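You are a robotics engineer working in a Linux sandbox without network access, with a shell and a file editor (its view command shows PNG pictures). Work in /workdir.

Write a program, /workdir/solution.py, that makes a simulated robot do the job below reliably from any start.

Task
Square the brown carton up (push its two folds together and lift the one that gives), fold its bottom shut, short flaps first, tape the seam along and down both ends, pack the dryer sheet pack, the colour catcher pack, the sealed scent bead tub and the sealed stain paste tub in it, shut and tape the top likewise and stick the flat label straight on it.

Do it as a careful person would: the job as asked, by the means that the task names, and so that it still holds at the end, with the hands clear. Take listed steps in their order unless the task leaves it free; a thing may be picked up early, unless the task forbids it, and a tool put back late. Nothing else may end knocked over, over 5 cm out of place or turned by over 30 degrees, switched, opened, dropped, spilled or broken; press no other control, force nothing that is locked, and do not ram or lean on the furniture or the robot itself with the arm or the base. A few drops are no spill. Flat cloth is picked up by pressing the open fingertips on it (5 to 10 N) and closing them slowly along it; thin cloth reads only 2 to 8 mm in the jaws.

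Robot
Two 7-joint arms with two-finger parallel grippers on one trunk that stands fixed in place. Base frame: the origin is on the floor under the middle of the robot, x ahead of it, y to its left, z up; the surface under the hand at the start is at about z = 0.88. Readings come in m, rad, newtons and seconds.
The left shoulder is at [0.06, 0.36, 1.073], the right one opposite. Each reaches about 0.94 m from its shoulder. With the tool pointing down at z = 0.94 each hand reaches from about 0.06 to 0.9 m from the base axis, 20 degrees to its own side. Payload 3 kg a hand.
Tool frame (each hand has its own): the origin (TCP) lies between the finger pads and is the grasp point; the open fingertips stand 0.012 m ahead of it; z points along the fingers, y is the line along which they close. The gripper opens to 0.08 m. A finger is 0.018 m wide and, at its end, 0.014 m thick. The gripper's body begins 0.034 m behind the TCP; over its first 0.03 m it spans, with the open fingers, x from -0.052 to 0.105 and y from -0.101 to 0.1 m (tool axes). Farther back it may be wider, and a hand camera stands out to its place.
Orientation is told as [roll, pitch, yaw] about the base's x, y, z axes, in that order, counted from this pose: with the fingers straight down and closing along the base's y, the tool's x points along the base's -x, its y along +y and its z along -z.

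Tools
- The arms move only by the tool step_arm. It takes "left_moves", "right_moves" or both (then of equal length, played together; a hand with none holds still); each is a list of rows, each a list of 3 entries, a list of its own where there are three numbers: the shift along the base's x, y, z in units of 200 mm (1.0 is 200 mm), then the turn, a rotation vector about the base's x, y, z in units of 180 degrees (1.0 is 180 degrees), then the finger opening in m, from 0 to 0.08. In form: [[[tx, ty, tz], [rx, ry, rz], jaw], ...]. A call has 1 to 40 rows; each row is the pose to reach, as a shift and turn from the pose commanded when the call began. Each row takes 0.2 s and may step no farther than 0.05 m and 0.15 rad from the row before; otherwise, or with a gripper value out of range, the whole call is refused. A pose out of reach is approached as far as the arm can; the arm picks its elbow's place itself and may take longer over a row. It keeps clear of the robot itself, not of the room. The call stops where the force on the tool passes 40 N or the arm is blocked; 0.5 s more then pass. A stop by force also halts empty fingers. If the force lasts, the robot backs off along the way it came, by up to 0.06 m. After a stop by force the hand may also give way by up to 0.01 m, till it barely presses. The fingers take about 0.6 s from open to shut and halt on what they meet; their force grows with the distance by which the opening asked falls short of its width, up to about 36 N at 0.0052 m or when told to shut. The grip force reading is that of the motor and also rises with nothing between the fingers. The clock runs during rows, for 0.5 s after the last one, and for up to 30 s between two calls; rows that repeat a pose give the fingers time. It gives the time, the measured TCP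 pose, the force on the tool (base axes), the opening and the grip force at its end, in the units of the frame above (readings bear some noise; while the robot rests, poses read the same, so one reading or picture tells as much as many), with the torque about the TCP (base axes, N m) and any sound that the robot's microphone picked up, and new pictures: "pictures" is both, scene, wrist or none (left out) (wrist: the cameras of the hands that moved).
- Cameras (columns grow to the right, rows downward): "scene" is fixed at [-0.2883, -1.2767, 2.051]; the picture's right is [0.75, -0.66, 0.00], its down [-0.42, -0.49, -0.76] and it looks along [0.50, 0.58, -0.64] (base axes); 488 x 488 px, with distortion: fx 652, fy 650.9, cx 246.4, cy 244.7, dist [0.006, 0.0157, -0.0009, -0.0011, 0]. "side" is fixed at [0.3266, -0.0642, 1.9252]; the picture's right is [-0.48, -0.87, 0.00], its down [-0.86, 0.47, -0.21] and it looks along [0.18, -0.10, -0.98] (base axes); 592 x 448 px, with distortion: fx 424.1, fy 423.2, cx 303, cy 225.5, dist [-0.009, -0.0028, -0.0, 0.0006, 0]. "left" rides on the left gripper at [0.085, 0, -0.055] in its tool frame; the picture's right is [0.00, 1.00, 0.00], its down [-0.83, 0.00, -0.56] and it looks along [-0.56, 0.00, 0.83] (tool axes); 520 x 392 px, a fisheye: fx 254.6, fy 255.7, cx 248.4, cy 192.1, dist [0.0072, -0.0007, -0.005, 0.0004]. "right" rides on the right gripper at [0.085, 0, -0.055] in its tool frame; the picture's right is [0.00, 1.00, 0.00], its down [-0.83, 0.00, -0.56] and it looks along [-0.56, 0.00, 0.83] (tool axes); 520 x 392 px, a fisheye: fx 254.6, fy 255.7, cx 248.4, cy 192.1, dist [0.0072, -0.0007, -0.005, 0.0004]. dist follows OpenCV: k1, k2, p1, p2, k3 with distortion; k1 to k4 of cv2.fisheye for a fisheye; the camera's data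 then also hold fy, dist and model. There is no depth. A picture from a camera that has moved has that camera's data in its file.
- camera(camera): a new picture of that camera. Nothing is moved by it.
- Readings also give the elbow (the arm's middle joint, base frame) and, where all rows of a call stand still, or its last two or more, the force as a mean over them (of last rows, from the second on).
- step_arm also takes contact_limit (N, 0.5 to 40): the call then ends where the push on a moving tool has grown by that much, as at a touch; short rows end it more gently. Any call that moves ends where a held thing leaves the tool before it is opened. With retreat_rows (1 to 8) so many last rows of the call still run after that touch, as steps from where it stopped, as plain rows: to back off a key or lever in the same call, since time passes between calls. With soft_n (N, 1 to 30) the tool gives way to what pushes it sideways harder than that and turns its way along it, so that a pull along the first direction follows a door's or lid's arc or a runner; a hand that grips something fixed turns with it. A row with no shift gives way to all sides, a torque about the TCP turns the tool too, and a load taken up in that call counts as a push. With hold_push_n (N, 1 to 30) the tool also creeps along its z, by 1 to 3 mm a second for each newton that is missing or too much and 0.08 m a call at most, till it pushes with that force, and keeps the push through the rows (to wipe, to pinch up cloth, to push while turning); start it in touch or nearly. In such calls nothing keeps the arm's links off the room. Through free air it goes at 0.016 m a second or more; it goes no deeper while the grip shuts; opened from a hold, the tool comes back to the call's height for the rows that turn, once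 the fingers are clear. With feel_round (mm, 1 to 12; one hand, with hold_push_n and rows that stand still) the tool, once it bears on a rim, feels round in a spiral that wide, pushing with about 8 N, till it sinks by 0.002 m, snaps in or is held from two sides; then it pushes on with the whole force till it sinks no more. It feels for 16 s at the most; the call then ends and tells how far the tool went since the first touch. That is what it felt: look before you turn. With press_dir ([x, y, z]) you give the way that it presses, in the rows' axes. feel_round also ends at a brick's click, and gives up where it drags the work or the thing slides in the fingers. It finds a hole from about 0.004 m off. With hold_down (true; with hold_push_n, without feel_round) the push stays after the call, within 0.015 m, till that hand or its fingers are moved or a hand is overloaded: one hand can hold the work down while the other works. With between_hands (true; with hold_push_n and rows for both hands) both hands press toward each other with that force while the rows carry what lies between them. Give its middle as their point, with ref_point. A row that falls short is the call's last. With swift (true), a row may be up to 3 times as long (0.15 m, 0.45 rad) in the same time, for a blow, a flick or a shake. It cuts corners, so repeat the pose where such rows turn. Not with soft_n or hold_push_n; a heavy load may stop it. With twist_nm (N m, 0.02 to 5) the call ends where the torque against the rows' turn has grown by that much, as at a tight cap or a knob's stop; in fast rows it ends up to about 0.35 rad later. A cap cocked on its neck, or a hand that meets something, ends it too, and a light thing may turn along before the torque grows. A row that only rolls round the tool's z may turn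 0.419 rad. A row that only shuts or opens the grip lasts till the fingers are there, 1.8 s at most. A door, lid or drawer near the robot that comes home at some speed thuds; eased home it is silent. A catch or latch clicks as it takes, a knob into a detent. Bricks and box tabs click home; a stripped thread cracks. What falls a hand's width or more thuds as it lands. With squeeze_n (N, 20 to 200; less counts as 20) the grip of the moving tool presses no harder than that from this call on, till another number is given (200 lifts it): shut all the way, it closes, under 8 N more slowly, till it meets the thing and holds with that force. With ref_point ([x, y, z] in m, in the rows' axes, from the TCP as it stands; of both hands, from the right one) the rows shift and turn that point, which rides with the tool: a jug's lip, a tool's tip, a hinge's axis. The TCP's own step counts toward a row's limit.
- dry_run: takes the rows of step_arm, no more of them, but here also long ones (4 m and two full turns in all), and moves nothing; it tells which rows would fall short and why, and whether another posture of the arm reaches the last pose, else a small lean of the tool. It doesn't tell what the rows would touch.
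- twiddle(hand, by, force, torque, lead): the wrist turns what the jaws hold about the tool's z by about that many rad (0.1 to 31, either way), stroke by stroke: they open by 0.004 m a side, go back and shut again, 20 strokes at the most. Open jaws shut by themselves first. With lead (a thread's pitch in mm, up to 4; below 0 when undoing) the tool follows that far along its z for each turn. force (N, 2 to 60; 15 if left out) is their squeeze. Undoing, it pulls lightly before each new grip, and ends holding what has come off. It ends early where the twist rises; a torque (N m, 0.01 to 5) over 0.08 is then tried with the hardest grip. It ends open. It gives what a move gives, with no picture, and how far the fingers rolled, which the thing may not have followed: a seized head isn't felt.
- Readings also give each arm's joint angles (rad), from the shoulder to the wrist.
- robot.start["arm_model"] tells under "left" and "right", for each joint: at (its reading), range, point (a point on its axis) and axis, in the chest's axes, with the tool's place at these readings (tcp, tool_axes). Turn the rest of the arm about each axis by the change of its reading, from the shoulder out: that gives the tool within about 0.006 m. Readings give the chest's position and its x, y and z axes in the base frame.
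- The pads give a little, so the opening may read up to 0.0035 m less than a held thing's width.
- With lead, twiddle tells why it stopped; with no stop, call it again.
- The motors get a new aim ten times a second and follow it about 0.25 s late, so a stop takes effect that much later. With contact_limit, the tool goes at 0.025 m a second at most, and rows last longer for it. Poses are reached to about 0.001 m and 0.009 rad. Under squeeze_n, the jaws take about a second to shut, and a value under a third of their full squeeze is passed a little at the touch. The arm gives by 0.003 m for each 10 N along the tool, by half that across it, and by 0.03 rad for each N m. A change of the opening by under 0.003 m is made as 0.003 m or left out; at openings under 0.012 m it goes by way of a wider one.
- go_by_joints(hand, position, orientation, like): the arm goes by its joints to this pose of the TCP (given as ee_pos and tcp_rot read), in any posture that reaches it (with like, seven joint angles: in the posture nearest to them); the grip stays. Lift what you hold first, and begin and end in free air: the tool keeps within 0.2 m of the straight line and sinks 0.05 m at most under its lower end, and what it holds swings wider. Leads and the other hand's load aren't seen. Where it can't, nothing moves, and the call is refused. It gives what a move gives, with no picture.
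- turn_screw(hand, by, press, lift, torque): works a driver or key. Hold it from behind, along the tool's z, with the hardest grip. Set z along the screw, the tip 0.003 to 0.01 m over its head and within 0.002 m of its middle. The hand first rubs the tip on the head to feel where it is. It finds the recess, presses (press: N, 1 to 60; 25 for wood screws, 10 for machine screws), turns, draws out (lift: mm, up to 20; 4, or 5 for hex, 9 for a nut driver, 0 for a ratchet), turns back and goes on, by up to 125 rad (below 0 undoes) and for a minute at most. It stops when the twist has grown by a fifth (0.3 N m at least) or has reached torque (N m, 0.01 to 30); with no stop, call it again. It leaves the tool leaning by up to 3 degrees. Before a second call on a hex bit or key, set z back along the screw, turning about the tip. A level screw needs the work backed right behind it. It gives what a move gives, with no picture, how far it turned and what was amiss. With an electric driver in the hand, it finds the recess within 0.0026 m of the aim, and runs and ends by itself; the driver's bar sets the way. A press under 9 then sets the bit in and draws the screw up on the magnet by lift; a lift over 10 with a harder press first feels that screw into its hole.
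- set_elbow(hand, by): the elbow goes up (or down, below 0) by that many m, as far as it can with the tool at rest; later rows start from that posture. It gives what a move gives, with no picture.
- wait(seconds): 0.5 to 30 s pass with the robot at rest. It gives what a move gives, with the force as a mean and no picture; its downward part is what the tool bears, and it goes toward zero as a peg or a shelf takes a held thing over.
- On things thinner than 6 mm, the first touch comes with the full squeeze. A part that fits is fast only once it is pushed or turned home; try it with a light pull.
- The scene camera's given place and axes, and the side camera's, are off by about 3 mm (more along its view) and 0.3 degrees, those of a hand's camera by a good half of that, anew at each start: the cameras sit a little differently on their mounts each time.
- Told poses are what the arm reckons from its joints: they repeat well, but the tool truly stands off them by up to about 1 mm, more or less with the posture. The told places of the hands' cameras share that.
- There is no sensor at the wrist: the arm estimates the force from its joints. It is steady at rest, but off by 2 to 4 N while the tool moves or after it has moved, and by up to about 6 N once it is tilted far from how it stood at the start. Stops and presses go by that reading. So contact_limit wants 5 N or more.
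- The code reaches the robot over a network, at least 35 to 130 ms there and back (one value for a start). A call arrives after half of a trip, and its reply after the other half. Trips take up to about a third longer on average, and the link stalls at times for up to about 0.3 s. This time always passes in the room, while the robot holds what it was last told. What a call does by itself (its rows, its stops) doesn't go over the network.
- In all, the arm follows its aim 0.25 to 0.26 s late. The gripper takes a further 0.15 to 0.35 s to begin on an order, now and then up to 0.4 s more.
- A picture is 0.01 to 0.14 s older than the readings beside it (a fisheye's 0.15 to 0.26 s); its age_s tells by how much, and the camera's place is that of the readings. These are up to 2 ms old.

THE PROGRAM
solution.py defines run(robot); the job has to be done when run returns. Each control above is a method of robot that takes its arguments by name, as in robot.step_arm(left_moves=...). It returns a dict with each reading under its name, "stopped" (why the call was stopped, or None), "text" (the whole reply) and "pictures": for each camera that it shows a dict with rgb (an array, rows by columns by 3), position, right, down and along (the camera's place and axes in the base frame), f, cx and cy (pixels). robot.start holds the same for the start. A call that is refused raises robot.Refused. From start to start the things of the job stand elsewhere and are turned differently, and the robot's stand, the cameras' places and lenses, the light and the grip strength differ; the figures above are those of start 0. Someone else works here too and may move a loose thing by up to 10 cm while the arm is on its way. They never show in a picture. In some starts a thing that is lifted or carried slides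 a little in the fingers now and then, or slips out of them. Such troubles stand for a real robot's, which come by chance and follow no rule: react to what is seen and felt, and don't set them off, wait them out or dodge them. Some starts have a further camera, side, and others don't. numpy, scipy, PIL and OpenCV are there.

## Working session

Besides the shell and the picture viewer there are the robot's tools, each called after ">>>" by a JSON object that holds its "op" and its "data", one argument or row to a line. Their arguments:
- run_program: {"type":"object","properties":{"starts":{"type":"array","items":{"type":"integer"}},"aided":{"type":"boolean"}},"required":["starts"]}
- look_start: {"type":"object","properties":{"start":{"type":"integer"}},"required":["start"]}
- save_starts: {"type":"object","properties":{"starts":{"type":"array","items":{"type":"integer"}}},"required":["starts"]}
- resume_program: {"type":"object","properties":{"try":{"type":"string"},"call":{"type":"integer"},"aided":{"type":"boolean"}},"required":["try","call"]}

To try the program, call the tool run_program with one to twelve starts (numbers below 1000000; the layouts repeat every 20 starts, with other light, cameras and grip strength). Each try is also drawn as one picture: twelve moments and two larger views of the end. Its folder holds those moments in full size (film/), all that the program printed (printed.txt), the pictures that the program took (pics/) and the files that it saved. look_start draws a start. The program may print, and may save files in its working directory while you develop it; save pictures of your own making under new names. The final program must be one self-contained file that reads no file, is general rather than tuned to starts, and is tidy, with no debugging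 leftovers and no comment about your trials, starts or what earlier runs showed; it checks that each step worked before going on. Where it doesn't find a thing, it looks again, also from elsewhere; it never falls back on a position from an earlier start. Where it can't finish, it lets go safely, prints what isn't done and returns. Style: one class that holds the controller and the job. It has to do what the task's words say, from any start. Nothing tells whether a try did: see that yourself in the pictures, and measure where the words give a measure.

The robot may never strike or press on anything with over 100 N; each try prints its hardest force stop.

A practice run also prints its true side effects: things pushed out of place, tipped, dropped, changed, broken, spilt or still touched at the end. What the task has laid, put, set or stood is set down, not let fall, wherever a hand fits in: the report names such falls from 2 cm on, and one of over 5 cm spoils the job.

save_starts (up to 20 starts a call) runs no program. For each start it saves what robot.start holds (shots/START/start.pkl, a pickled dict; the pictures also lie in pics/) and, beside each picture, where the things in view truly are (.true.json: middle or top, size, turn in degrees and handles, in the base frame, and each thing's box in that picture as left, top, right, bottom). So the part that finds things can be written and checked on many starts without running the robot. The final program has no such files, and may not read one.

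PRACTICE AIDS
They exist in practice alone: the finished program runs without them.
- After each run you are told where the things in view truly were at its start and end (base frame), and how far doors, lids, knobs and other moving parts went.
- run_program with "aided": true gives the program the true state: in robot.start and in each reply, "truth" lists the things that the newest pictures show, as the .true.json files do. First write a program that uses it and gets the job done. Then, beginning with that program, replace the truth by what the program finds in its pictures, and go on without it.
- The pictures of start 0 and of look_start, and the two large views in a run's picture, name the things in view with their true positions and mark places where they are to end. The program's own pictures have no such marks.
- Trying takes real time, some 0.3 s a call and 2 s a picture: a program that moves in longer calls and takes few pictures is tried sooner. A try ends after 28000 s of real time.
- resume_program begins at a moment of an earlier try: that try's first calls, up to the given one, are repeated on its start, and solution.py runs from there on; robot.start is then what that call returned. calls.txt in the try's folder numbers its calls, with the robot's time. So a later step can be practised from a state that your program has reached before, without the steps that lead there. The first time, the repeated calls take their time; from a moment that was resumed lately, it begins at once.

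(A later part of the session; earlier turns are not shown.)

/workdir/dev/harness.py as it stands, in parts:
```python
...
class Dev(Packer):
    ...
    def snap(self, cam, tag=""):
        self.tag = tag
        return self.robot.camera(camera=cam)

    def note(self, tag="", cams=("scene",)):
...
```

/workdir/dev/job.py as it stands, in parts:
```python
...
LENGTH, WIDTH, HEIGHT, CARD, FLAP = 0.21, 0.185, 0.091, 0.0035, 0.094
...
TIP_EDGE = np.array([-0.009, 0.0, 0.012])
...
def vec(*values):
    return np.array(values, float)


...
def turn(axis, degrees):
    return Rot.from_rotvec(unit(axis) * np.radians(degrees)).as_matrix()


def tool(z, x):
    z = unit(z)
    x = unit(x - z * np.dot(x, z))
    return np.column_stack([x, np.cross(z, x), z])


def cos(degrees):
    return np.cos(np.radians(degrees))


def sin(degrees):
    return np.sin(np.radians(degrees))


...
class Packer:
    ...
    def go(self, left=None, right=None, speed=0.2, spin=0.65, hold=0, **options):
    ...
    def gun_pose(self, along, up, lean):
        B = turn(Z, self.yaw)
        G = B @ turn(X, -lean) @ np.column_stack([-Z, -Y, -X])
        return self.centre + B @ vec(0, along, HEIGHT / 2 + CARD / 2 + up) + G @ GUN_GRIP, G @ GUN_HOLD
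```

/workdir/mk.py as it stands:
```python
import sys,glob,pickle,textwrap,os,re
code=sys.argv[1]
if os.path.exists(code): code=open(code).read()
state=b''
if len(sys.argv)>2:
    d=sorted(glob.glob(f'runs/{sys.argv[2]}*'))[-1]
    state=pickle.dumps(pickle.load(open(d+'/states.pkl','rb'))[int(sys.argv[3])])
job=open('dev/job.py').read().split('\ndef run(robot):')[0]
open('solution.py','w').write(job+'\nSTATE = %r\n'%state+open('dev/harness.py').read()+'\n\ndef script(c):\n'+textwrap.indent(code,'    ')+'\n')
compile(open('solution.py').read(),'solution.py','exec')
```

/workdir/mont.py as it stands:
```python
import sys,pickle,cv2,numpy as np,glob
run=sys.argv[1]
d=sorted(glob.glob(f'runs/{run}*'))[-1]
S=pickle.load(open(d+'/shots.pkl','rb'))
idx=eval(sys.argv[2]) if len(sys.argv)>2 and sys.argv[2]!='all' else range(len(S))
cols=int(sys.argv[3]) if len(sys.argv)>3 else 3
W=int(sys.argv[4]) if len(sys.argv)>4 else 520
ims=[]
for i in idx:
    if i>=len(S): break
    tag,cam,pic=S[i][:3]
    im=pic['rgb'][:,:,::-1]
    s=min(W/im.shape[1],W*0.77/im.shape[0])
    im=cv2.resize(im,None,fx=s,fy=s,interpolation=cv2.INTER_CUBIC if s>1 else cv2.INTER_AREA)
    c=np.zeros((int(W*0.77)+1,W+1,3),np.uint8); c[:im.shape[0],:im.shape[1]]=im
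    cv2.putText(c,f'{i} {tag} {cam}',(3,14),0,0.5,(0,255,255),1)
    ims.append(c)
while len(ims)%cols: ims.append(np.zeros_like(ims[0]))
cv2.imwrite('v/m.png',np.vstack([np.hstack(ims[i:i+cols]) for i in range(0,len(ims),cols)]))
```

View /workdir/v/m.png

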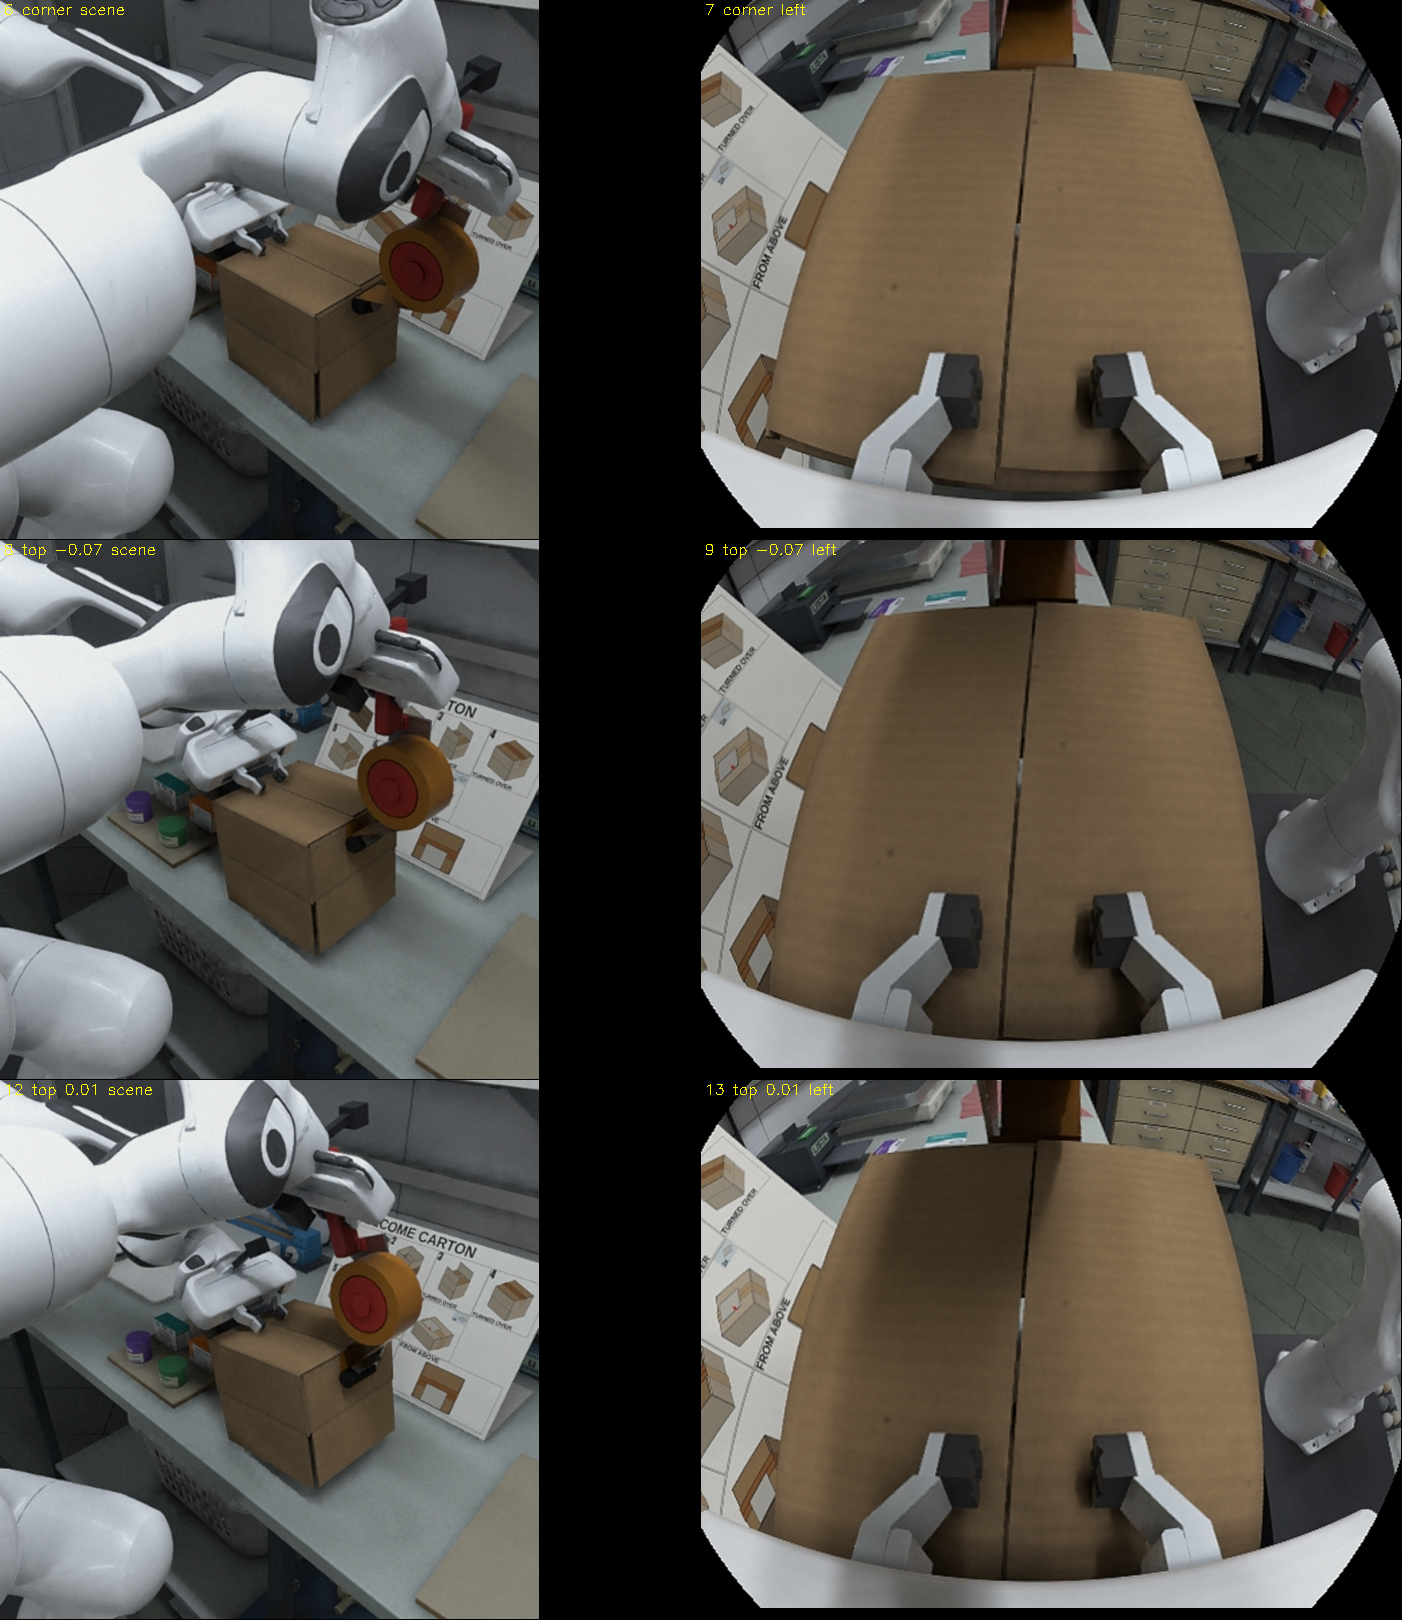

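```bash
cd /workdir && cat >> dev/job.py <<'E'

    def hold_pose(self, along, up, across=0.0, jaw=0.08, tilt=52):
        B = turn(Z, self.yaw)
        R = B @ turn(X, tilt) @ tool(-Y, Z)
        return self.centre + B @ vec(across, along, HEIGHT / 2 + CARD / 2 + up) - R @ TIP_EDGE, R, jaw
E
cat > /tmp/s.py <<'E'
c.go(left=[(c.aim["left"][0]+0.08*Z,),c.hold_pose(0.02,0.08)],speed=0.1); c.note("free",("scene","left"))
c.go(left=c.hold_pose(0.02,-0.009),speed=0.04); c.note("held",("scene","left"))
c.snap("scene"); b=c.truth["brown carton"]; c.yaw=b["yaw"]+90
c.centre=(vec(*b["centre"])+c.truth["brown carton back wall"]["centre"])/2
c.go(right=c.gun_pose(-0.135,-0.06,-40)); c.note("by wall")
for y in (-0.122,-0.117,-0.112):
    c.go(right=c.gun_pose(y,-0.06,-40),speed=0.02,hold=2); c.note("wall %s"%y)
for z in (-0.03,-0.003):
    c.go(right=c.gun_pose(-0.112,z,-40),speed=0.02,hold=2); c.note("wall z %s"%z)
c.go(right=[c.gun_pose(-0.113,0.008,-35),c.gun_pose(-0.108,0.012,-30),c.gun_pose(-0.1,0.010,-10)],speed=0.02,spin=0.3,hold=2); c.note("corner",("scene","left"))
for y in (-0.08,-0.06):
    c.go(right=c.gun_pose(y,0.008,0),speed=0.03,hold=2); c.note("top %s"%y,("scene","left"))
c.state()
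E
python3 mk.py /tmp/s.py 032 96
```

```text
(no output)
```

>>> {"op": "resume_program", "data": {
  "try": "032_start11",
  "call": 96,
  "aided": true
}}

```text
start 11: the program ran to its end; ended at 181 s after 28 calls; force stops 0; side effects: welcome tape is still touched; welcome back bottom is still touched; welcome front bottom is still touched; picture: runs/034_start11/film.png
truly, at the start (base frame, m): brown carton middle [0.553, -0.233, 0.882], turned -89.0 degrees; dryer sheet pack middle [0.52, 0.075, 0.917], turned -90.0 degrees; brown carton inside top [0.513, -0.234, 0.976], turned -89.0 degrees; colour catcher pack middle [0.52, -0.035, 0.915], turned -90.0 degrees; sealed scent bead tub middle [0.44, 0.075, 0.916], turned -90.0 degrees; sealed stain paste tub middle [0.44, -0.035, 0.912], turned -90.0 degrees; flat label middle [0.64, 0.02, 0.967], turned -90.0 degrees; label feeder middle [0.666, 0.02, 0.929], turned -90.0 degrees; supplies work board middle [0.565, 0.02, 0.886], turned -90.0 degrees; brown carton back bottom flap middle [0.464, -0.42, 0.892], turned to 0.0 degrees (shut 90.0, open 0.0); brown carton back wall middle [0.557, -0.418, 0.892], turned to 178.0 degrees (shut 90.0, open 0.0); brown carton right bottom flap middle [0.469, -0.433, 0.885], turned to -0.0 degrees (shut 90.0, open 0.0); brown carton right wall middle [0.557, -0.431, 0.885], turned to 2.0 degrees (shut 90.0, open 0.0); brown carton back top flap middle [0.65, -0.416, 0.892], turned to 0.0 degrees (shut 90.0, open 0.0); brown carton right top flap middle [0.646, -0.429, 0.885], turned to -0.0 degrees (shut 90.0, open 0.0); brown carton front bottom flap middle [0.46, -0.235, 0.882], turned to 0.0 degrees (shut 90.0, open 0.0)
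truly, at the end (base frame, m): brown carton middle [0.411, -0.318, 1.019], turned -92.0 degrees; dryer sheet pack middle [0.52, 0.075, 0.917], turned -90.0 degrees; brown carton inside top [0.505, -0.322, 1.059], turned -92.0 degrees; colour catcher pack middle [0.52, -0.035, 0.915], turned -90.0 degrees; sealed scent bead tub middle [0.44, 0.075, 0.916], turned -90.0 degrees; sealed stain paste tub middle [0.44, -0.035, 0.912], turned -90.0 degrees; flat label middle [0.64, 0.02, 0.967], turned -90.0 degrees; brown carton left bottom flap middle [0.507, -0.262, 1.061], turned to 90.0 degrees (shut 90.0, open 0.0); brown carton back bottom flap middle [0.552, -0.324, 1.064], turned to 90.2 degrees (shut 90.0, open 0.0); brown carton front bottom flap middle [0.457, -0.32, 1.064], turned to 90.2 degrees (shut 90.0, open 0.0); brown carton right bottom flap middle [0.502, -0.382, 1.061], turned to 90.0 degrees (shut 90.0, open 0.0); red tape gun middle [0.499, -0.451, 1.222], turned -92.0 degrees; brown carton left wall middle [0.509, -0.215, 1.019], turned to 89.9 degrees (shut 90.0, open 0.0); brown carton back wall middle [0.599, -0.326, 1.019], turned to 90.1 degrees (shut 90.0, open 0.0); brown carton right wall middle [0.5, -0.429, 1.019], turned to 89.9 degrees (shut 90.0, open 0.0); brown carton left top flap middle [0.509, -0.215, 0.93], turned to -0.0 degrees (shut 90.0, open 0.0)
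truly, parts that move: brown carton back bottom flap turns from 90 (shut) to 0 (open) degrees: 0 at the start, 0 to 90.2 on the way, 90.2 at the end; brown carton back wall turns from 90 (shut) to 0 (open) degrees: 178 at the start, 88.1 to 178 on the way, 90.1 at the end; brown carton right bottom flap turns from 90 (shut) to 0 (open) degrees: -0 at the start, -0 to 90 on the way, 90 at the end; brown carton right wall turns from 90 (shut) to 0 (open) degrees: 2 at the start, 2 to 90 on the way, 89.9 at the end; brown carton back top flap turns from 90 (shut) to 0 (open) degrees: 0 at the start, 0 to 0 on the way, 0 at the end; brown carton right top flap turns from 90 (shut) to 0 (open) degrees: -0 at the start, -0 to -0 on the way, -0 at the end; brown carton front bottom flap turns from 90 (shut) to 0 (open) degrees: 0 at the start, 0 to 90.3 on the way, 90.2 at the end; brown carton left bottom flap turns from 90 (shut) to 0 (open) degrees: 89.9 at the start, 87.6 to 90 on the way, 90 at the end
[99] free [0.411, -0.318, 1.019] -92.0 90 a=89.9 bB=52 fB=52 lB=88 rB=88 F [-3. -1.  1.] [ 1. -5. -4.] err [1 1 0] [0 1 0] gun [72. 17. -5.] 0.022
[102] held [0.411, -0.318, 1.019] -92.0 90 a=89.9 bB=90 fB=90 lB=90 rB=90 F [-2.  0. 15.] [ 1. -5. -3.] err [2 1 8] [0 1 0] gun [72. 17. -4.] 0.022
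[105] by wall [0.411, -0.318, 1.019] -92.0 90 a=89.9 bB=90 fB=90 lB=90 rB=90 F [-2. -0. 15.] [ 1. -3. -4.] err [2 1 8] [0 0 0] gun [72. 17. -5.] 0.022
[107] wall -0.122 [0.411, -0.318, 1.019] -92.0 90 a=89.9 bB=90 fB=90 lB=90 rB=90 F [-2.  0. 15.] [ 1. -3. -3.] err [2 1 8] [0 0 0] gun [72. 18. -5.] 0.022
[109] wall -0.117 [0.411, -0.318, 1.019] -92.0 90 a=89.9 bB=90 fB=90 lB=90 rB=90 F [-2.  0. 15.] [ 1. -7. -2.] err [2 1 8] [-1 -1  0] gun [72. 18. -5.] 0.022
[111] wall -0.112 [0.411, -0.318, 1.019] -92.0 90 a=89.9 bB=90 fB=90 lB=90 rB=90 F [-2.  1. 15.] [  1. -10.  -3.] err [2 1 8] [-1 -3  1] gun [72. 18. -5.] 0.022
   [112] heard: rip
[113] wall z -0.03 [0.411, -0.318, 1.019] -92.0 90 a=89.9 bB=90 fB=90 lB=90 rB=90 F [-2.  1. 15.] [ 1. -9. -4.] err [2 1 8] [ 0 -2  0] gun [72. 18. -4.] 0.0222
   [114] heard: rip
[115] wall z -0.003 [0.411, -0.318, 1.019] -92.0 90 a=89.9 bB=90 fB=90 lB=90 rB=90 F [-2.  1. 15.] [ 2. -9. -4.] err [2 2 8] [-1 -2  0] gun [72. 19. -5.] 0.0222
   [116] heard: rip
[118] corner [0.411, -0.318, 1.019] -92.0 90 a=89.9 bB=90 fB=90 lB=90 rB=90 F [-2.  1. 15.] [  1. -10.   2.] err [2 2 8] [-1 -1  1] gun [71. 19. -5.] 0.0222
[121] top -0.08 [0.411, -0.318, 1.019] -92.0 90 a=89.9 bB=90 fB=90 lB=90 rB=90 F [-2.  0. 14.] [ -0. -10.   6.] err [2 2 8] [-1 -2  3] gun [70. 25. -5.] 0.024
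[124] top -0.06 [0.411, -0.318, 1.019] -92.0 90 a=89.9 bB=90 fB=90 lB=90 rB=90 F [-2.  0. 14.] [  0. -12.   5.] err [1 2 8] [-1 -1  4] gun [69. 31. -4.] 0.0262
[124]  t=181.1
     l p=[ 0.5075 -0.3007  1.0809] F=[-1.9, 0.3, 14.7] T=[0.15, 0.25, 0.21] w=0.0792 q=[ 1.18  0.6  -0.35  1.39  0.89  0.82  1.94]
     r p=[ 0.4956 -0.4169  1.29  ] F=[-0.2, -12.7, 5.0] T=[-1.06, -0.02, 0.27] w=0.0262 q=[ 0.52 -0.87 -0.48  2.44 -0.64  0.82 -2.79]
```

```bash
cd /workdir && python3 mont.py 034 "[1,3,-6,-5,-2,-1]" 2 700
```

```text
(no output)
```

View /workdir/v/m.png

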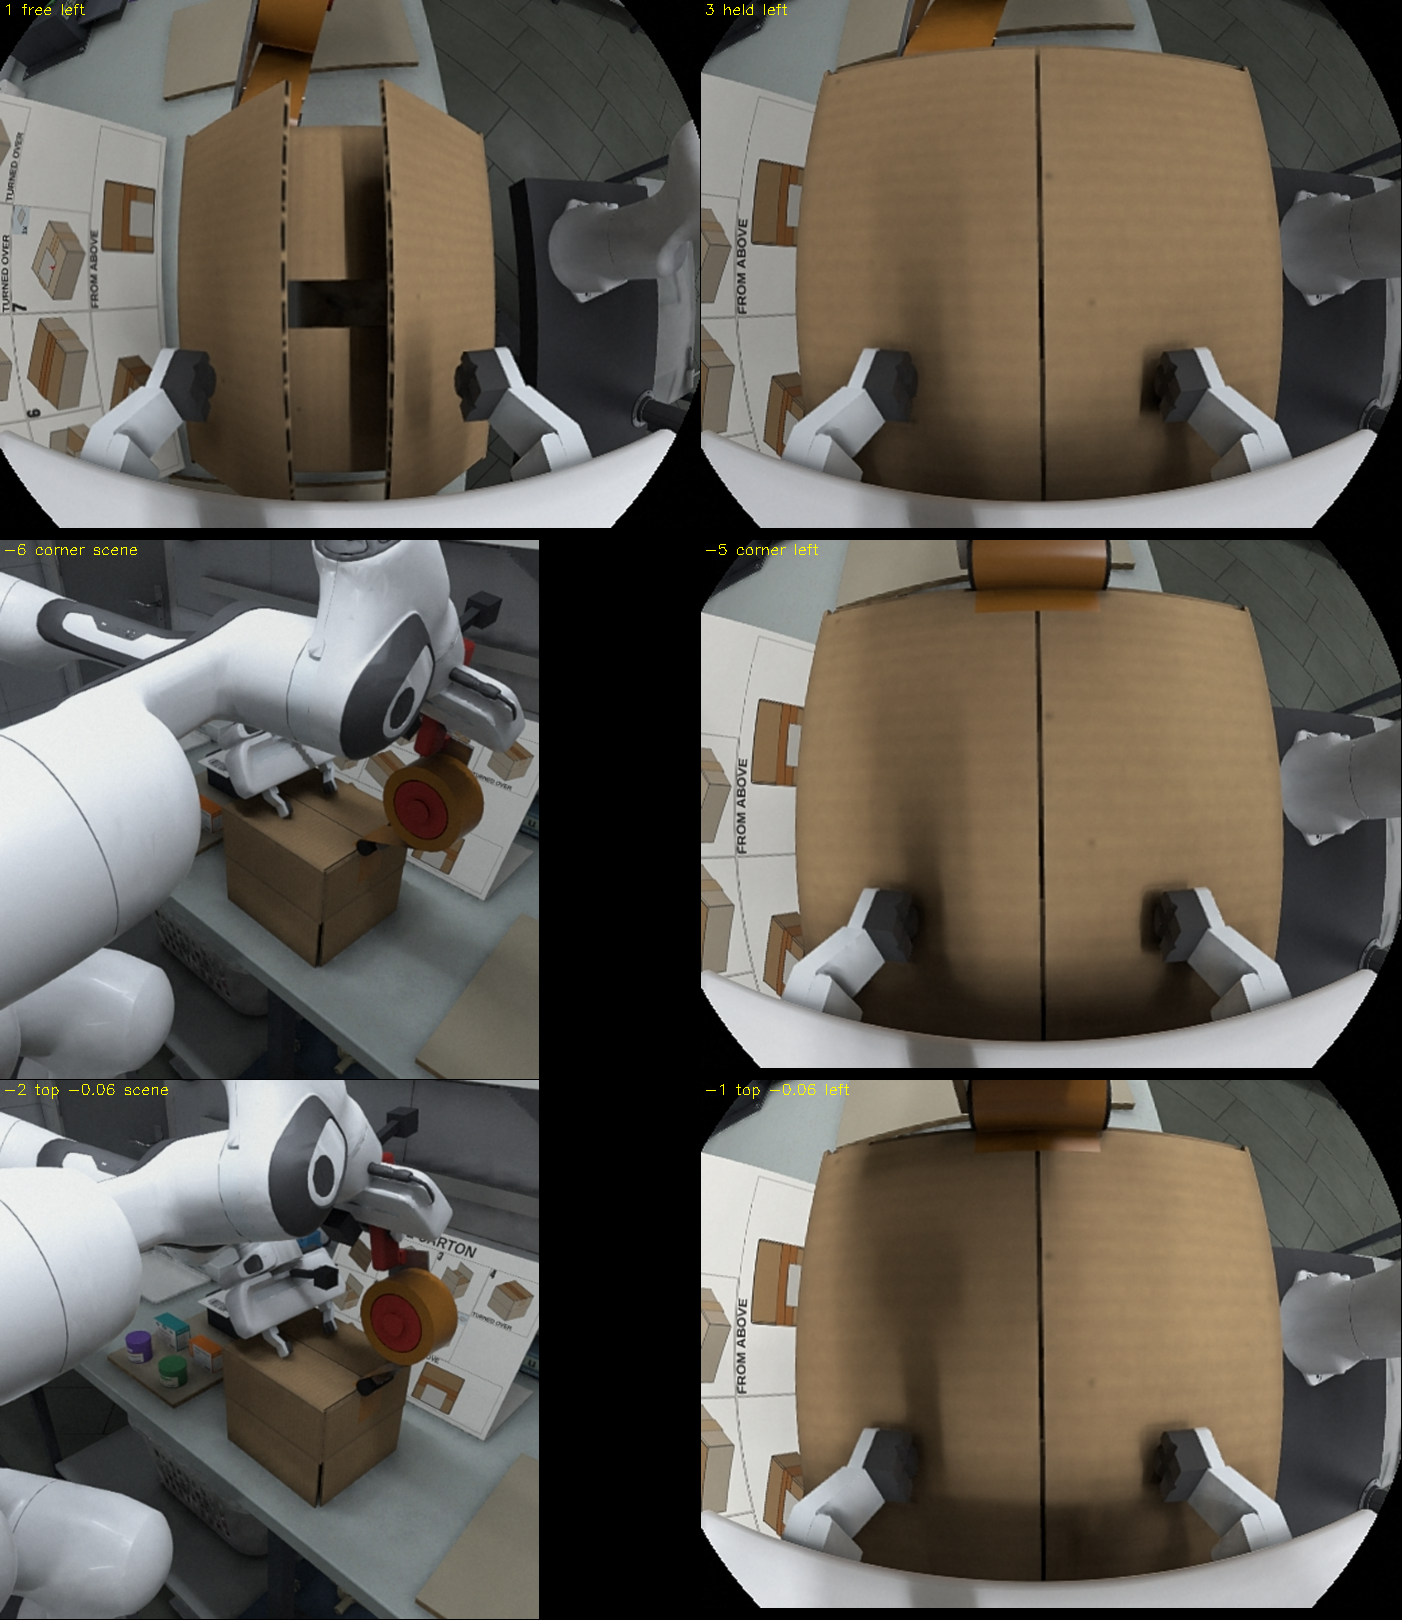

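```bash
cd /workdir; cat > /tmp/s.py <<'E'
c.go(right=[c.gun_pose(-0.119,0.004,-40),c.gun_pose(-0.116,0.013,-40),c.gun_pose(-0.108,0.016,-35),c.gun_pose(-0.098,0.014,-20),c.gun_pose(-0.094,0.011,-10)],speed=0.02,spin=0.3,hold=2); c.note("corner",("scene","left"))
for y in (-0.07,-0.05):
    c.go(right=c.gun_pose(y,0.010,0),speed=0.03,hold=2); c.note("top %s"%y,("scene","left"))
c.go(left=[c.hold_pose(0.02,0.02),c.hold_pose(0.3,0.06,0.12,tilt=10)]); c.note("left off",("scene","left"))
for y in (0.0,0.05,0.1):
    c.go(right=c.gun_pose(y,0.010,0),speed=0.03,hold=2); c.note("top %s"%y,("scene","left"))
for y in (0.12,0.14,0.16,0.18):
    c.go(right=c.gun_pose(y,0.02,0),speed=0.03,hold=2); c.note("air %s"%y,("scene","left"))
c.state()
E
python3 mk.py /tmp/s.py 034 115
```

```text
(no output)
```

>>> {"op": "resume_program", "data": {
  "try": "034_start11",
  "call": 115,
  "aided": true
}}

```text
start 11: the program ran to its end; ended at 203 s after 34 calls; force stops 0; side effects: welcome tape is still touched; picture: runs/035_start11/film.png
truly, at the start (base frame, m): brown carton middle [0.553, -0.233, 0.882], turned -89.0 degrees; dryer sheet pack middle [0.52, 0.075, 0.917], turned -90.0 degrees; brown carton inside top [0.513, -0.234, 0.976], turned -89.0 degrees; colour catcher pack middle [0.52, -0.035, 0.915], turned -90.0 degrees; sealed scent bead tub middle [0.44, 0.075, 0.916], turned -90.0 degrees; sealed stain paste tub middle [0.44, -0.035, 0.912], turned -90.0 degrees; flat label middle [0.64, 0.02, 0.967], turned -90.0 degrees; label feeder middle [0.666, 0.02, 0.929], turned -90.0 degrees; supplies work board middle [0.565, 0.02, 0.886], turned -90.0 degrees; brown carton back bottom flap middle [0.464, -0.42, 0.892], turned to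 0.0 degrees (shut 90.0, open 0.0); brown carton back wall middle [0.557, -0.418, 0.892], turned to 178.0 degrees (shut 90.0, open 0.0); brown carton right bottom flap middle [0.469, -0.433, 0.885], turned to -0.0 degrees (shut 90.0, open 0.0); brown carton right wall middle [0.557, -0.431, 0.885], turned to 2.0 degrees (shut 90.0, open 0.0); brown carton back top flap middle [0.65, -0.416, 0.892], turned to 0.0 degrees (shut 90.0, open 0.0); brown carton right top flap middle [0.646, -0.429, 0.885], turned to -0.0 degrees (shut 90.0, open 0.0); brown carton front bottom flap middle [0.46, -0.235, 0.882], turned to 0.0 degrees (shut 90.0, open 0.0)
truly, at the end (base frame, m): brown carton middle [0.41, -0.318, 1.019], turned -92.0 degrees; dryer sheet pack middle [0.52, 0.075, 0.917], turned -90.0 degrees; brown carton inside top [0.504, -0.322, 1.059], turned -92.0 degrees; colour catcher pack middle [0.52, -0.035, 0.915], turned -90.0 degrees; sealed scent bead tub middle [0.44, 0.075, 0.916], turned -90.0 degrees; sealed stain paste tub middle [0.44, -0.035, 0.912], turned -90.0 degrees; flat label middle [0.64, 0.02, 0.967], turned -90.0 degrees; red tape gun middle [0.509, -0.193, 1.225], turned -172.0 degrees; label feeder middle [0.666, 0.02, 0.929], turned -90.0 degrees; brown carton left bottom flap middle [0.507, -0.263, 1.061], turned to 90.0 degrees (shut 90.0, open 0.0); supplies work board middle [0.565, 0.02, 0.886], turned -90.0 degrees; brown carton left wall middle [0.509, -0.216, 1.019], turned to 90.0 degrees (shut 90.0, open 0.0); brown carton front bottom flap middle [0.457, -0.32, 1.064], turned to 90.2 degrees (shut 90.0, open 0.0); brown carton back bottom flap middle [0.552, -0.324, 1.064], turned to 90.2 degrees (shut 90.0, open 0.0); brown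 carton left top flap middle [0.509, -0.216, 0.93], turned to -0.0 degrees (shut 90.0, open 0.0); brown carton right bottom flap middle [0.502, -0.382, 1.061], turned to 90.0 degrees (shut 90.0, open 0.0)
truly, parts that move: brown carton back bottom flap turns from 90 (shut) to 0 (open) degrees: 0 at the start, 0 to 90.3 on the way, 90.2 at the end; brown carton back wall turns from 90 (shut) to 0 (open) degrees: 178 at the start, 88.1 to 178 on the way, 90 at the end; brown carton right bottom flap turns from 90 (shut) to 0 (open) degrees: -0 at the start, -0 to 90 on the way, 90 at the end; brown carton right wall turns from 90 (shut) to 0 (open) degrees: 2 at the start, 2 to 90 on the way, 90 at the end; brown carton back top flap turns from 90 (shut) to 0 (open) degrees: 0 at the start, 0 to 0 on the way, 0 at the end; brown carton right top flap turns from 90 (shut) to 0 (open) degrees: -0 at the start, -0 to -0 on the way, -0 at the end; brown carton front bottom flap turns from 90 (shut) to 0 (open) degrees: 0 at the start, 0 to 90.3 on the way, 90.2 at the end; brown carton left bottom flap turns from 90 (shut) to 0 (open) degrees: 89.9 at the start, 87.6 to 90 on the way, 90 at the end
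   [116] heard: rip
[119] corner [0.411, -0.318, 1.019] -92.0 90 a=90.0 bB=90 fB=90 lB=90 rB=90 F [-2. -2. 15.] [ 0. -3.  3.] err [1 1 8] [-1  0  2] gun [72. 17. -4.] 0.022
   [120] heard: rip
[122] top -0.07 [0.41, -0.318, 1.019] -92.0 90 a=90.0 bB=90 fB=90 lB=90 rB=90 F [-2. -2. 15.] [ 1. -5.  6.] err [1 1 8] [-1  0  3] gun [72. 17. -5.] 0.022
   [123] heard: rip
[125] top -0.05 [0.41, -0.318, 1.019] -92.0 90 a=90.0 bB=90 fB=90 lB=90 rB=90 F [-2. -2. 15.] [ 0. -4.  6.] err [1 1 8] [-1  0  3] gun [72. 17. -5.] 0.022
[128] left off [0.41, -0.318, 1.019] -92.0 90 a=90.0 bB=90 fB=90 lB=90 rB=90 F [-0. -1.  0.] [ 2. -3.  6.] err [0 0 0] [-1  0  3] gun [72. 18. -5.] 0.022
   [129] heard: rip
[131] top 0.0 [0.41, -0.318, 1.019] -92.0 90 a=90.0 bB=90 fB=90 lB=90 rB=90 F [-0. -1. -0.] [ 0. -4.  6.] err [ 0 -1  0] [-1  0  3] gun [72. 17. -5.] 0.022
   [132] heard: rip, rip
[134] top 0.05 [0.41, -0.318, 1.019] -92.0 90 a=90.0 bB=90 fB=90 lB=90 rB=90 F [-0. -1. -0.] [ 0. -5.  6.] err [ 0 -1  0] [-1  0  3] gun [72. 17. -4.] 0.022
   [135] heard: rip, rip
[137] top 0.1 [0.41, -0.318, 1.02] -92.0 90 a=90.0 bB=90 fB=90 lB=90 rB=90 F [-0. -1. -0.] [ 1. -4.  5.] err [ 0 -1  0] [-1  0  3] gun [72. 17. -5.] 0.022
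[140] air 0.12 [0.41, -0.318, 1.019] -92.0 90 a=90.0 bB=90 fB=90 lB=90 rB=90 F [-1. -1. -0.] [-1. -5. -4.] err [ 0 -1  0] [0 0 0] gun [72. 17. -5.] 0.022
[143] air 0.14 [0.41, -0.318, 1.019] -92.0 90 a=90.0 bB=90 fB=90 lB=90 rB=90 F [-1. -1. -0.] [ 1. -4. -4.] err [ 0 -1  0] [0 0 0] gun [72. 17. -4.] 0.022
[146] air 0.16 [0.41, -0.318, 1.019] -92.0 90 a=90.0 bB=90 fB=90 lB=90 rB=90 F [-1. -2. -0.] [ 1. -3. -5.] err [ 0 -1  0] [0 0 0] gun [72. 17. -5.] 0.022
[149] air 0.18 [0.41, -0.318, 1.019] -92.0 90 a=90.0 bB=90 fB=90 lB=90 rB=90 F [-1. -2. -0.] [ 1. -4. -4.] err [ 0 -1  0] [ 0  0 -1] gun [72. 17. -5.] 0.022
[149]  t=203.2
     l p=[ 0.6359 -0.0171  1.1369] F=[-1.4, -1.6, -0.1] T=[-0.03, 0.2, 0.28] w=0.0799 q=[ 0.64  0.3  -0.34  1.84  1.65  1.3   1.04]
     r p=[ 0.5052 -0.1755  1.2973] F=[1.2, -4.0, -4.4] T=[0.33, 0.02, 0.21] w=0.0220 q=[ 0.62 -0.58 -0.1   2.29 -0.56  0.85 -2.35]
```

```bash
cd /workdir && python3 mont.py 035 "[5,7,13,17,-2,-1]" 3 520
```

```text
(no output)
```

View /workdir/v/m.png

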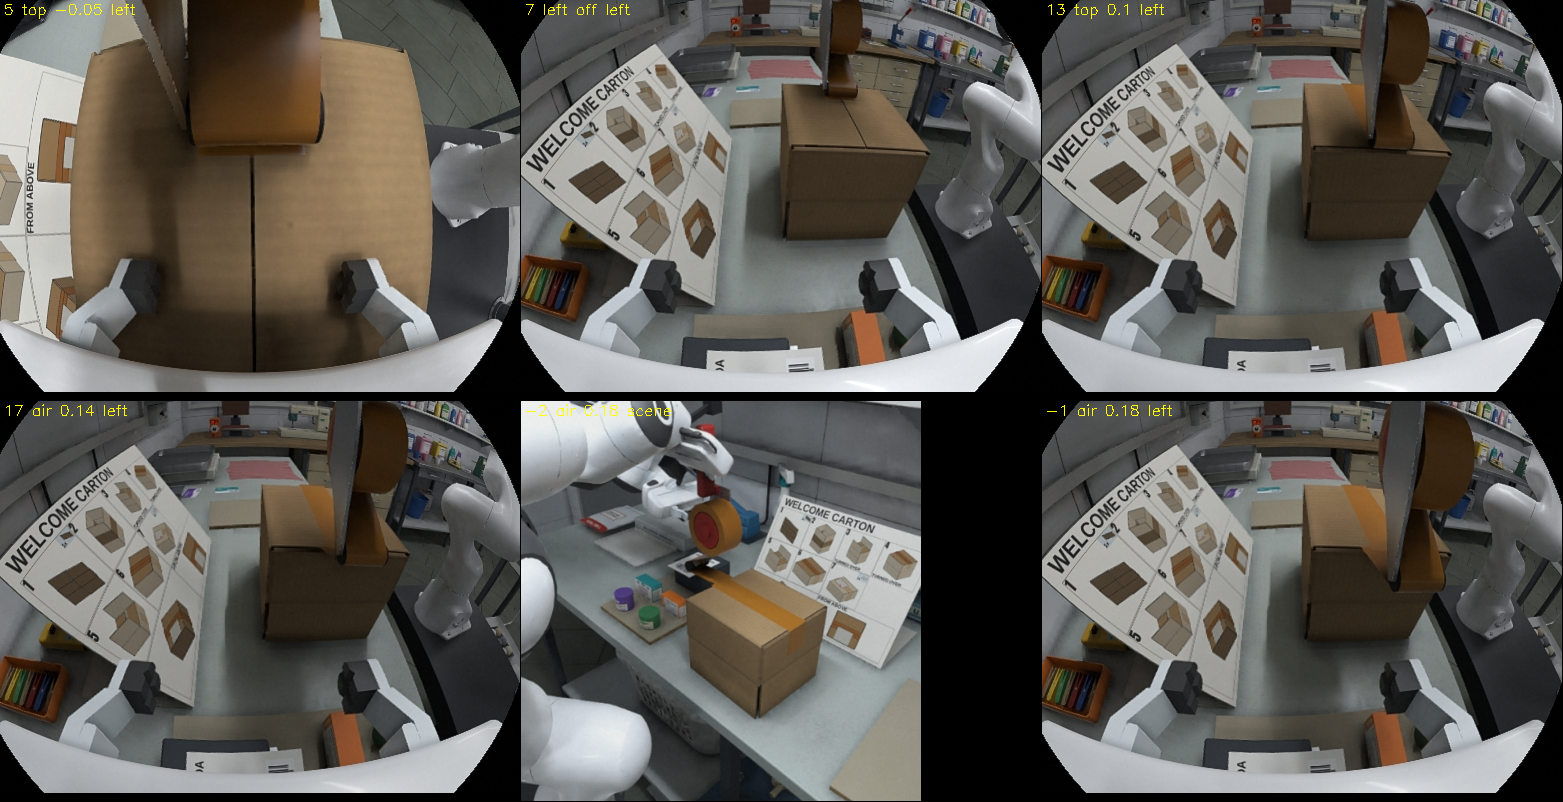

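```bash
cd /workdir; cat > /tmp/s.py <<'E'
c.go(left=c.hold_pose(0.22,0.0,0.16,tilt=0)[:1]+(turn(Z,-45)@tool(-Y,Z),))
for a in (0,15,30,40,50,60,70):
    c.go(right=c.gun_pose(0.1085+0.075*cos(a),-0.075*sin(a),0),speed=0.03,hold=2); c.note("arc %s"%a,("scene","left"))
c.go(right=c.gun_pose(0.2,-0.05,0),speed=0.03,hold=2); c.note("out",("scene","left"))
c.go(right=c.gun_pose(0.2,0.1,0),speed=0.05,hold=2); c.note("up",("scene","left"))
c.state()
E
python3 mk.py /tmp/s.py 035 149
```

```text
(no output)
```

>>> {"op": "resume_program", "data": {
  "try": "035_start11",
  "call": 149,
  "aided": true
}}

```text
start 11: the program ran to its end; ended at 227 s after 28 calls; force stops 0; side effects: welcome tape is still touched; picture: runs/036_start11/film.png
truly, at the start (base frame, m): brown carton middle [0.553, -0.233, 0.882], turned -89.0 degrees; dryer sheet pack middle [0.52, 0.075, 0.917], turned -90.0 degrees; brown carton inside top [0.513, -0.234, 0.976], turned -89.0 degrees; colour catcher pack middle [0.52, -0.035, 0.915], turned -90.0 degrees; sealed scent bead tub middle [0.44, 0.075, 0.916], turned -90.0 degrees; sealed stain paste tub middle [0.44, -0.035, 0.912], turned -90.0 degrees; flat label middle [0.64, 0.02, 0.967], turned -90.0 degrees; label feeder middle [0.666, 0.02, 0.929], turned -90.0 degrees; supplies work board middle [0.565, 0.02, 0.886], turned -90.0 degrees; brown carton back bottom flap middle [0.464, -0.42, 0.892], turned to 0.0 degrees (shut 90.0, open 0.0); brown carton back wall middle [0.557, -0.418, 0.892], turned to 178.0 degrees (shut 90.0, open 0.0); brown carton right bottom flap middle [0.469, -0.433, 0.885], turned to -0.0 degrees (shut 90.0, open 0.0); brown carton right wall middle [0.557, -0.431, 0.885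], turned to 2.0 degrees (shut 90.0, open 0.0); brown carton back top flap middle [0.65, -0.416, 0.892], turned to 0.0 degrees (shut 90.0, open 0.0); brown carton right top flap middle [0.646, -0.429, 0.885], turned to -0.0 degrees (shut 90.0, open 0.0); brown carton front bottom flap middle [0.46, -0.235, 0.882], turned to 0.0 degrees (shut 90.0, open 0.0)
truly, at the end (base frame, m): brown carton middle [0.406, -0.388, 1.019], turned -93.0 degrees; dryer sheet pack middle [0.52, 0.075, 0.917], turned -90.0 degrees; brown carton inside top [0.5, -0.393, 1.059], turned -93.0 degrees; colour catcher pack middle [0.52, -0.035, 0.915], turned -90.0 degrees; sealed scent bead tub middle [0.44, 0.075, 0.916], turned -90.0 degrees; sealed stain paste tub middle [0.44, -0.035, 0.912], turned -90.0 degrees; flat label middle [0.64, 0.02, 0.967], turned -90.0 degrees; red tape gun middle [0.509, -0.173, 1.306], turned -168.0 degrees; label feeder middle [0.666, 0.02, 0.929], turned -90.0 degrees; supplies work board middle [0.565, 0.02, 0.886], turned -90.0 degrees; brown carton left wall middle [0.505, -0.286, 1.019], turned to 90.0 degrees (shut 90.0, open 0.0); carton leaflet middle [0.806, -0.316, 1.013], turned -90.0 degrees; brown carton left bottom flap middle [0.503, -0.333, 1.061], turned to 90.0 degrees (shut 90.0, open 0.0); brown carton left top flap middle [0.505, -0.286, 0.93], turned to -0.0 degrees (shut 90.0, open 0.0); brown carton back wall middle [0.594, -0.397, 1.019], turned to 90.0 degrees (shut 90.0, open 0.0); brown carton back bottom flap middle [0.547, -0.395, 1.064], turned to 90.2 degrees (shut 90.0, open 0.0)
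truly, parts that move: brown carton back bottom flap turns from 90 (shut) to 0 (open) degrees: 0 at the start, 0 to 90.3 on the way, 90.2 at the end; brown carton back wall turns from 90 (shut) to 0 (open) degrees: 178 at the start, 90 to 178 on the way, 90 at the end; brown carton right bottom flap turns from 90 (shut) to 0 (open) degrees: -0 at the start, -0 to 90 on the way, 90 at the end; brown carton right wall turns from 90 (shut) to 0 (open) degrees: 2 at the start, 2 to 90 on the way, 90 at the end; brown carton back top flap turns from 90 (shut) to 0 (open) degrees: 0 at the start, 0 to 1 on the way, 0.8 at the end; brown carton right top flap turns from 90 (shut) to 0 (open) degrees: -0 at the start, -0 to -0 on the way, -0 at the end; brown carton front bottom flap turns from 90 (shut) to 0 (open) degrees: 0 at the start, 0 to 90.3 on the way, 90.2 at the end; brown carton left bottom flap turns from 90 (shut) to 0 (open) degrees: 89.8 at the start, 89.8 to 90 on the way, 90 at the end
   [150] left hand out of reach, approached as far as the arm can: row 6 (row 6: the arm is stretched; short by 0.011 m and 0.087 rad)
[153] arc 0 [0.41, -0.318, 1.019] -92.0 90 a=90.0 bB=90 fB=90 lB=90 F [-1. -5.  2.] [ 1. -3. -4.] err [0 0 0] [0 1 0] gun [72. 18. -4.] 0.022
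[156] arc 15 [0.41, -0.318, 1.019] -92.0 90 a=90.0 bB=90 fB=90 lB=90 F [-1. -5.  2.] [ 2. -2. -5.] err [0 0 0] [0 0 0] gun [71. 18. -5.] 0.022
[159] arc 30 [0.41, -0.318, 1.019] -92.0 90 a=90.0 bB=90 fB=90 lB=90 F [-1. -4.  2.] [ 2. -3. -4.] err [0 0 0] [0 0 0] gun [72. 17. -5.] 0.022
[162] arc 40 [0.41, -0.319, 1.019] -92.0 90 a=90.0 bB=90 fB=90 lB=90 F [-1. -4.  2.] [-0. -1.  2.] err [0 0 0] [-1  1  3] gun [72. 18. -5.] 0.022
   [163] heard: snap
[165] arc 50 [0.407, -0.351, 1.019] -93.0 90 a=90.0 bB=90 fB=90 lB=90 rB=90 F [-2. -4.  2.] [ 0. -2. -3.] err [0 0 0] [0 0 0] gun [72. 18. -5.] 0.022
[168] arc 60 [0.407, -0.366, 1.019] -92.0 90 a=90.0 bB=90 fB=90 lB=90 rB=90 F [-2. -3.  3.] [-2. -2.  6.] err [0 0 0] [-1  1  4] gun [71. 18. -5.] 0.022
[171] arc 70 [0.406, -0.388, 1.019] -93.0 90 a=90.0 bB=90 fB=90 lB=90 rB=90 F [-2. -4.  3.] [ 1. -3. -2.] err [0 0 0] [-1  1  0] gun [72. 18. -5.] 0.022
[174] out [0.406, -0.388, 1.019] -93.0 90 a=90.0 bB=90 fB=90 lB=90 F [-3. -4.  2.] [ 0. -4. -4.] err [0 0 0] [0 0 0] gun [72. 17. -4.] 0.022
[177] up [0.406, -0.388, 1.019] -93.0 90 a=90.0 bB=90 lB=90 F [-2. -4.  3.] [ 1. -3. -4.] err [0 0 0] [0 1 0] gun [72. 17. -4.] 0.022
[177]  t=226.8
     l p=[ 0.6685 -0.0873  1.0817] F=[-2.4, -3.9, 2.6] T=[-0.06, -0.07, 0.25] w=0.0799 q=[ 0.39  1.22 -0.18  0.56  1.64  1.98  1.34]
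     r p=[ 0.5054 -0.1553  1.3776] F=[1.2, -3.2, -4.8] T=[0.29, 0.06, 0.13] w=0.0220 q=[ 0.64 -0.51 -0.07  2.04 -0.5   1.03 -2.4 ]
```

```bash
cd /workdir && python3 mont.py 036 "[3,5,7,9,11,13,15,16,17]" 3 520
```

```text
(no output)
```

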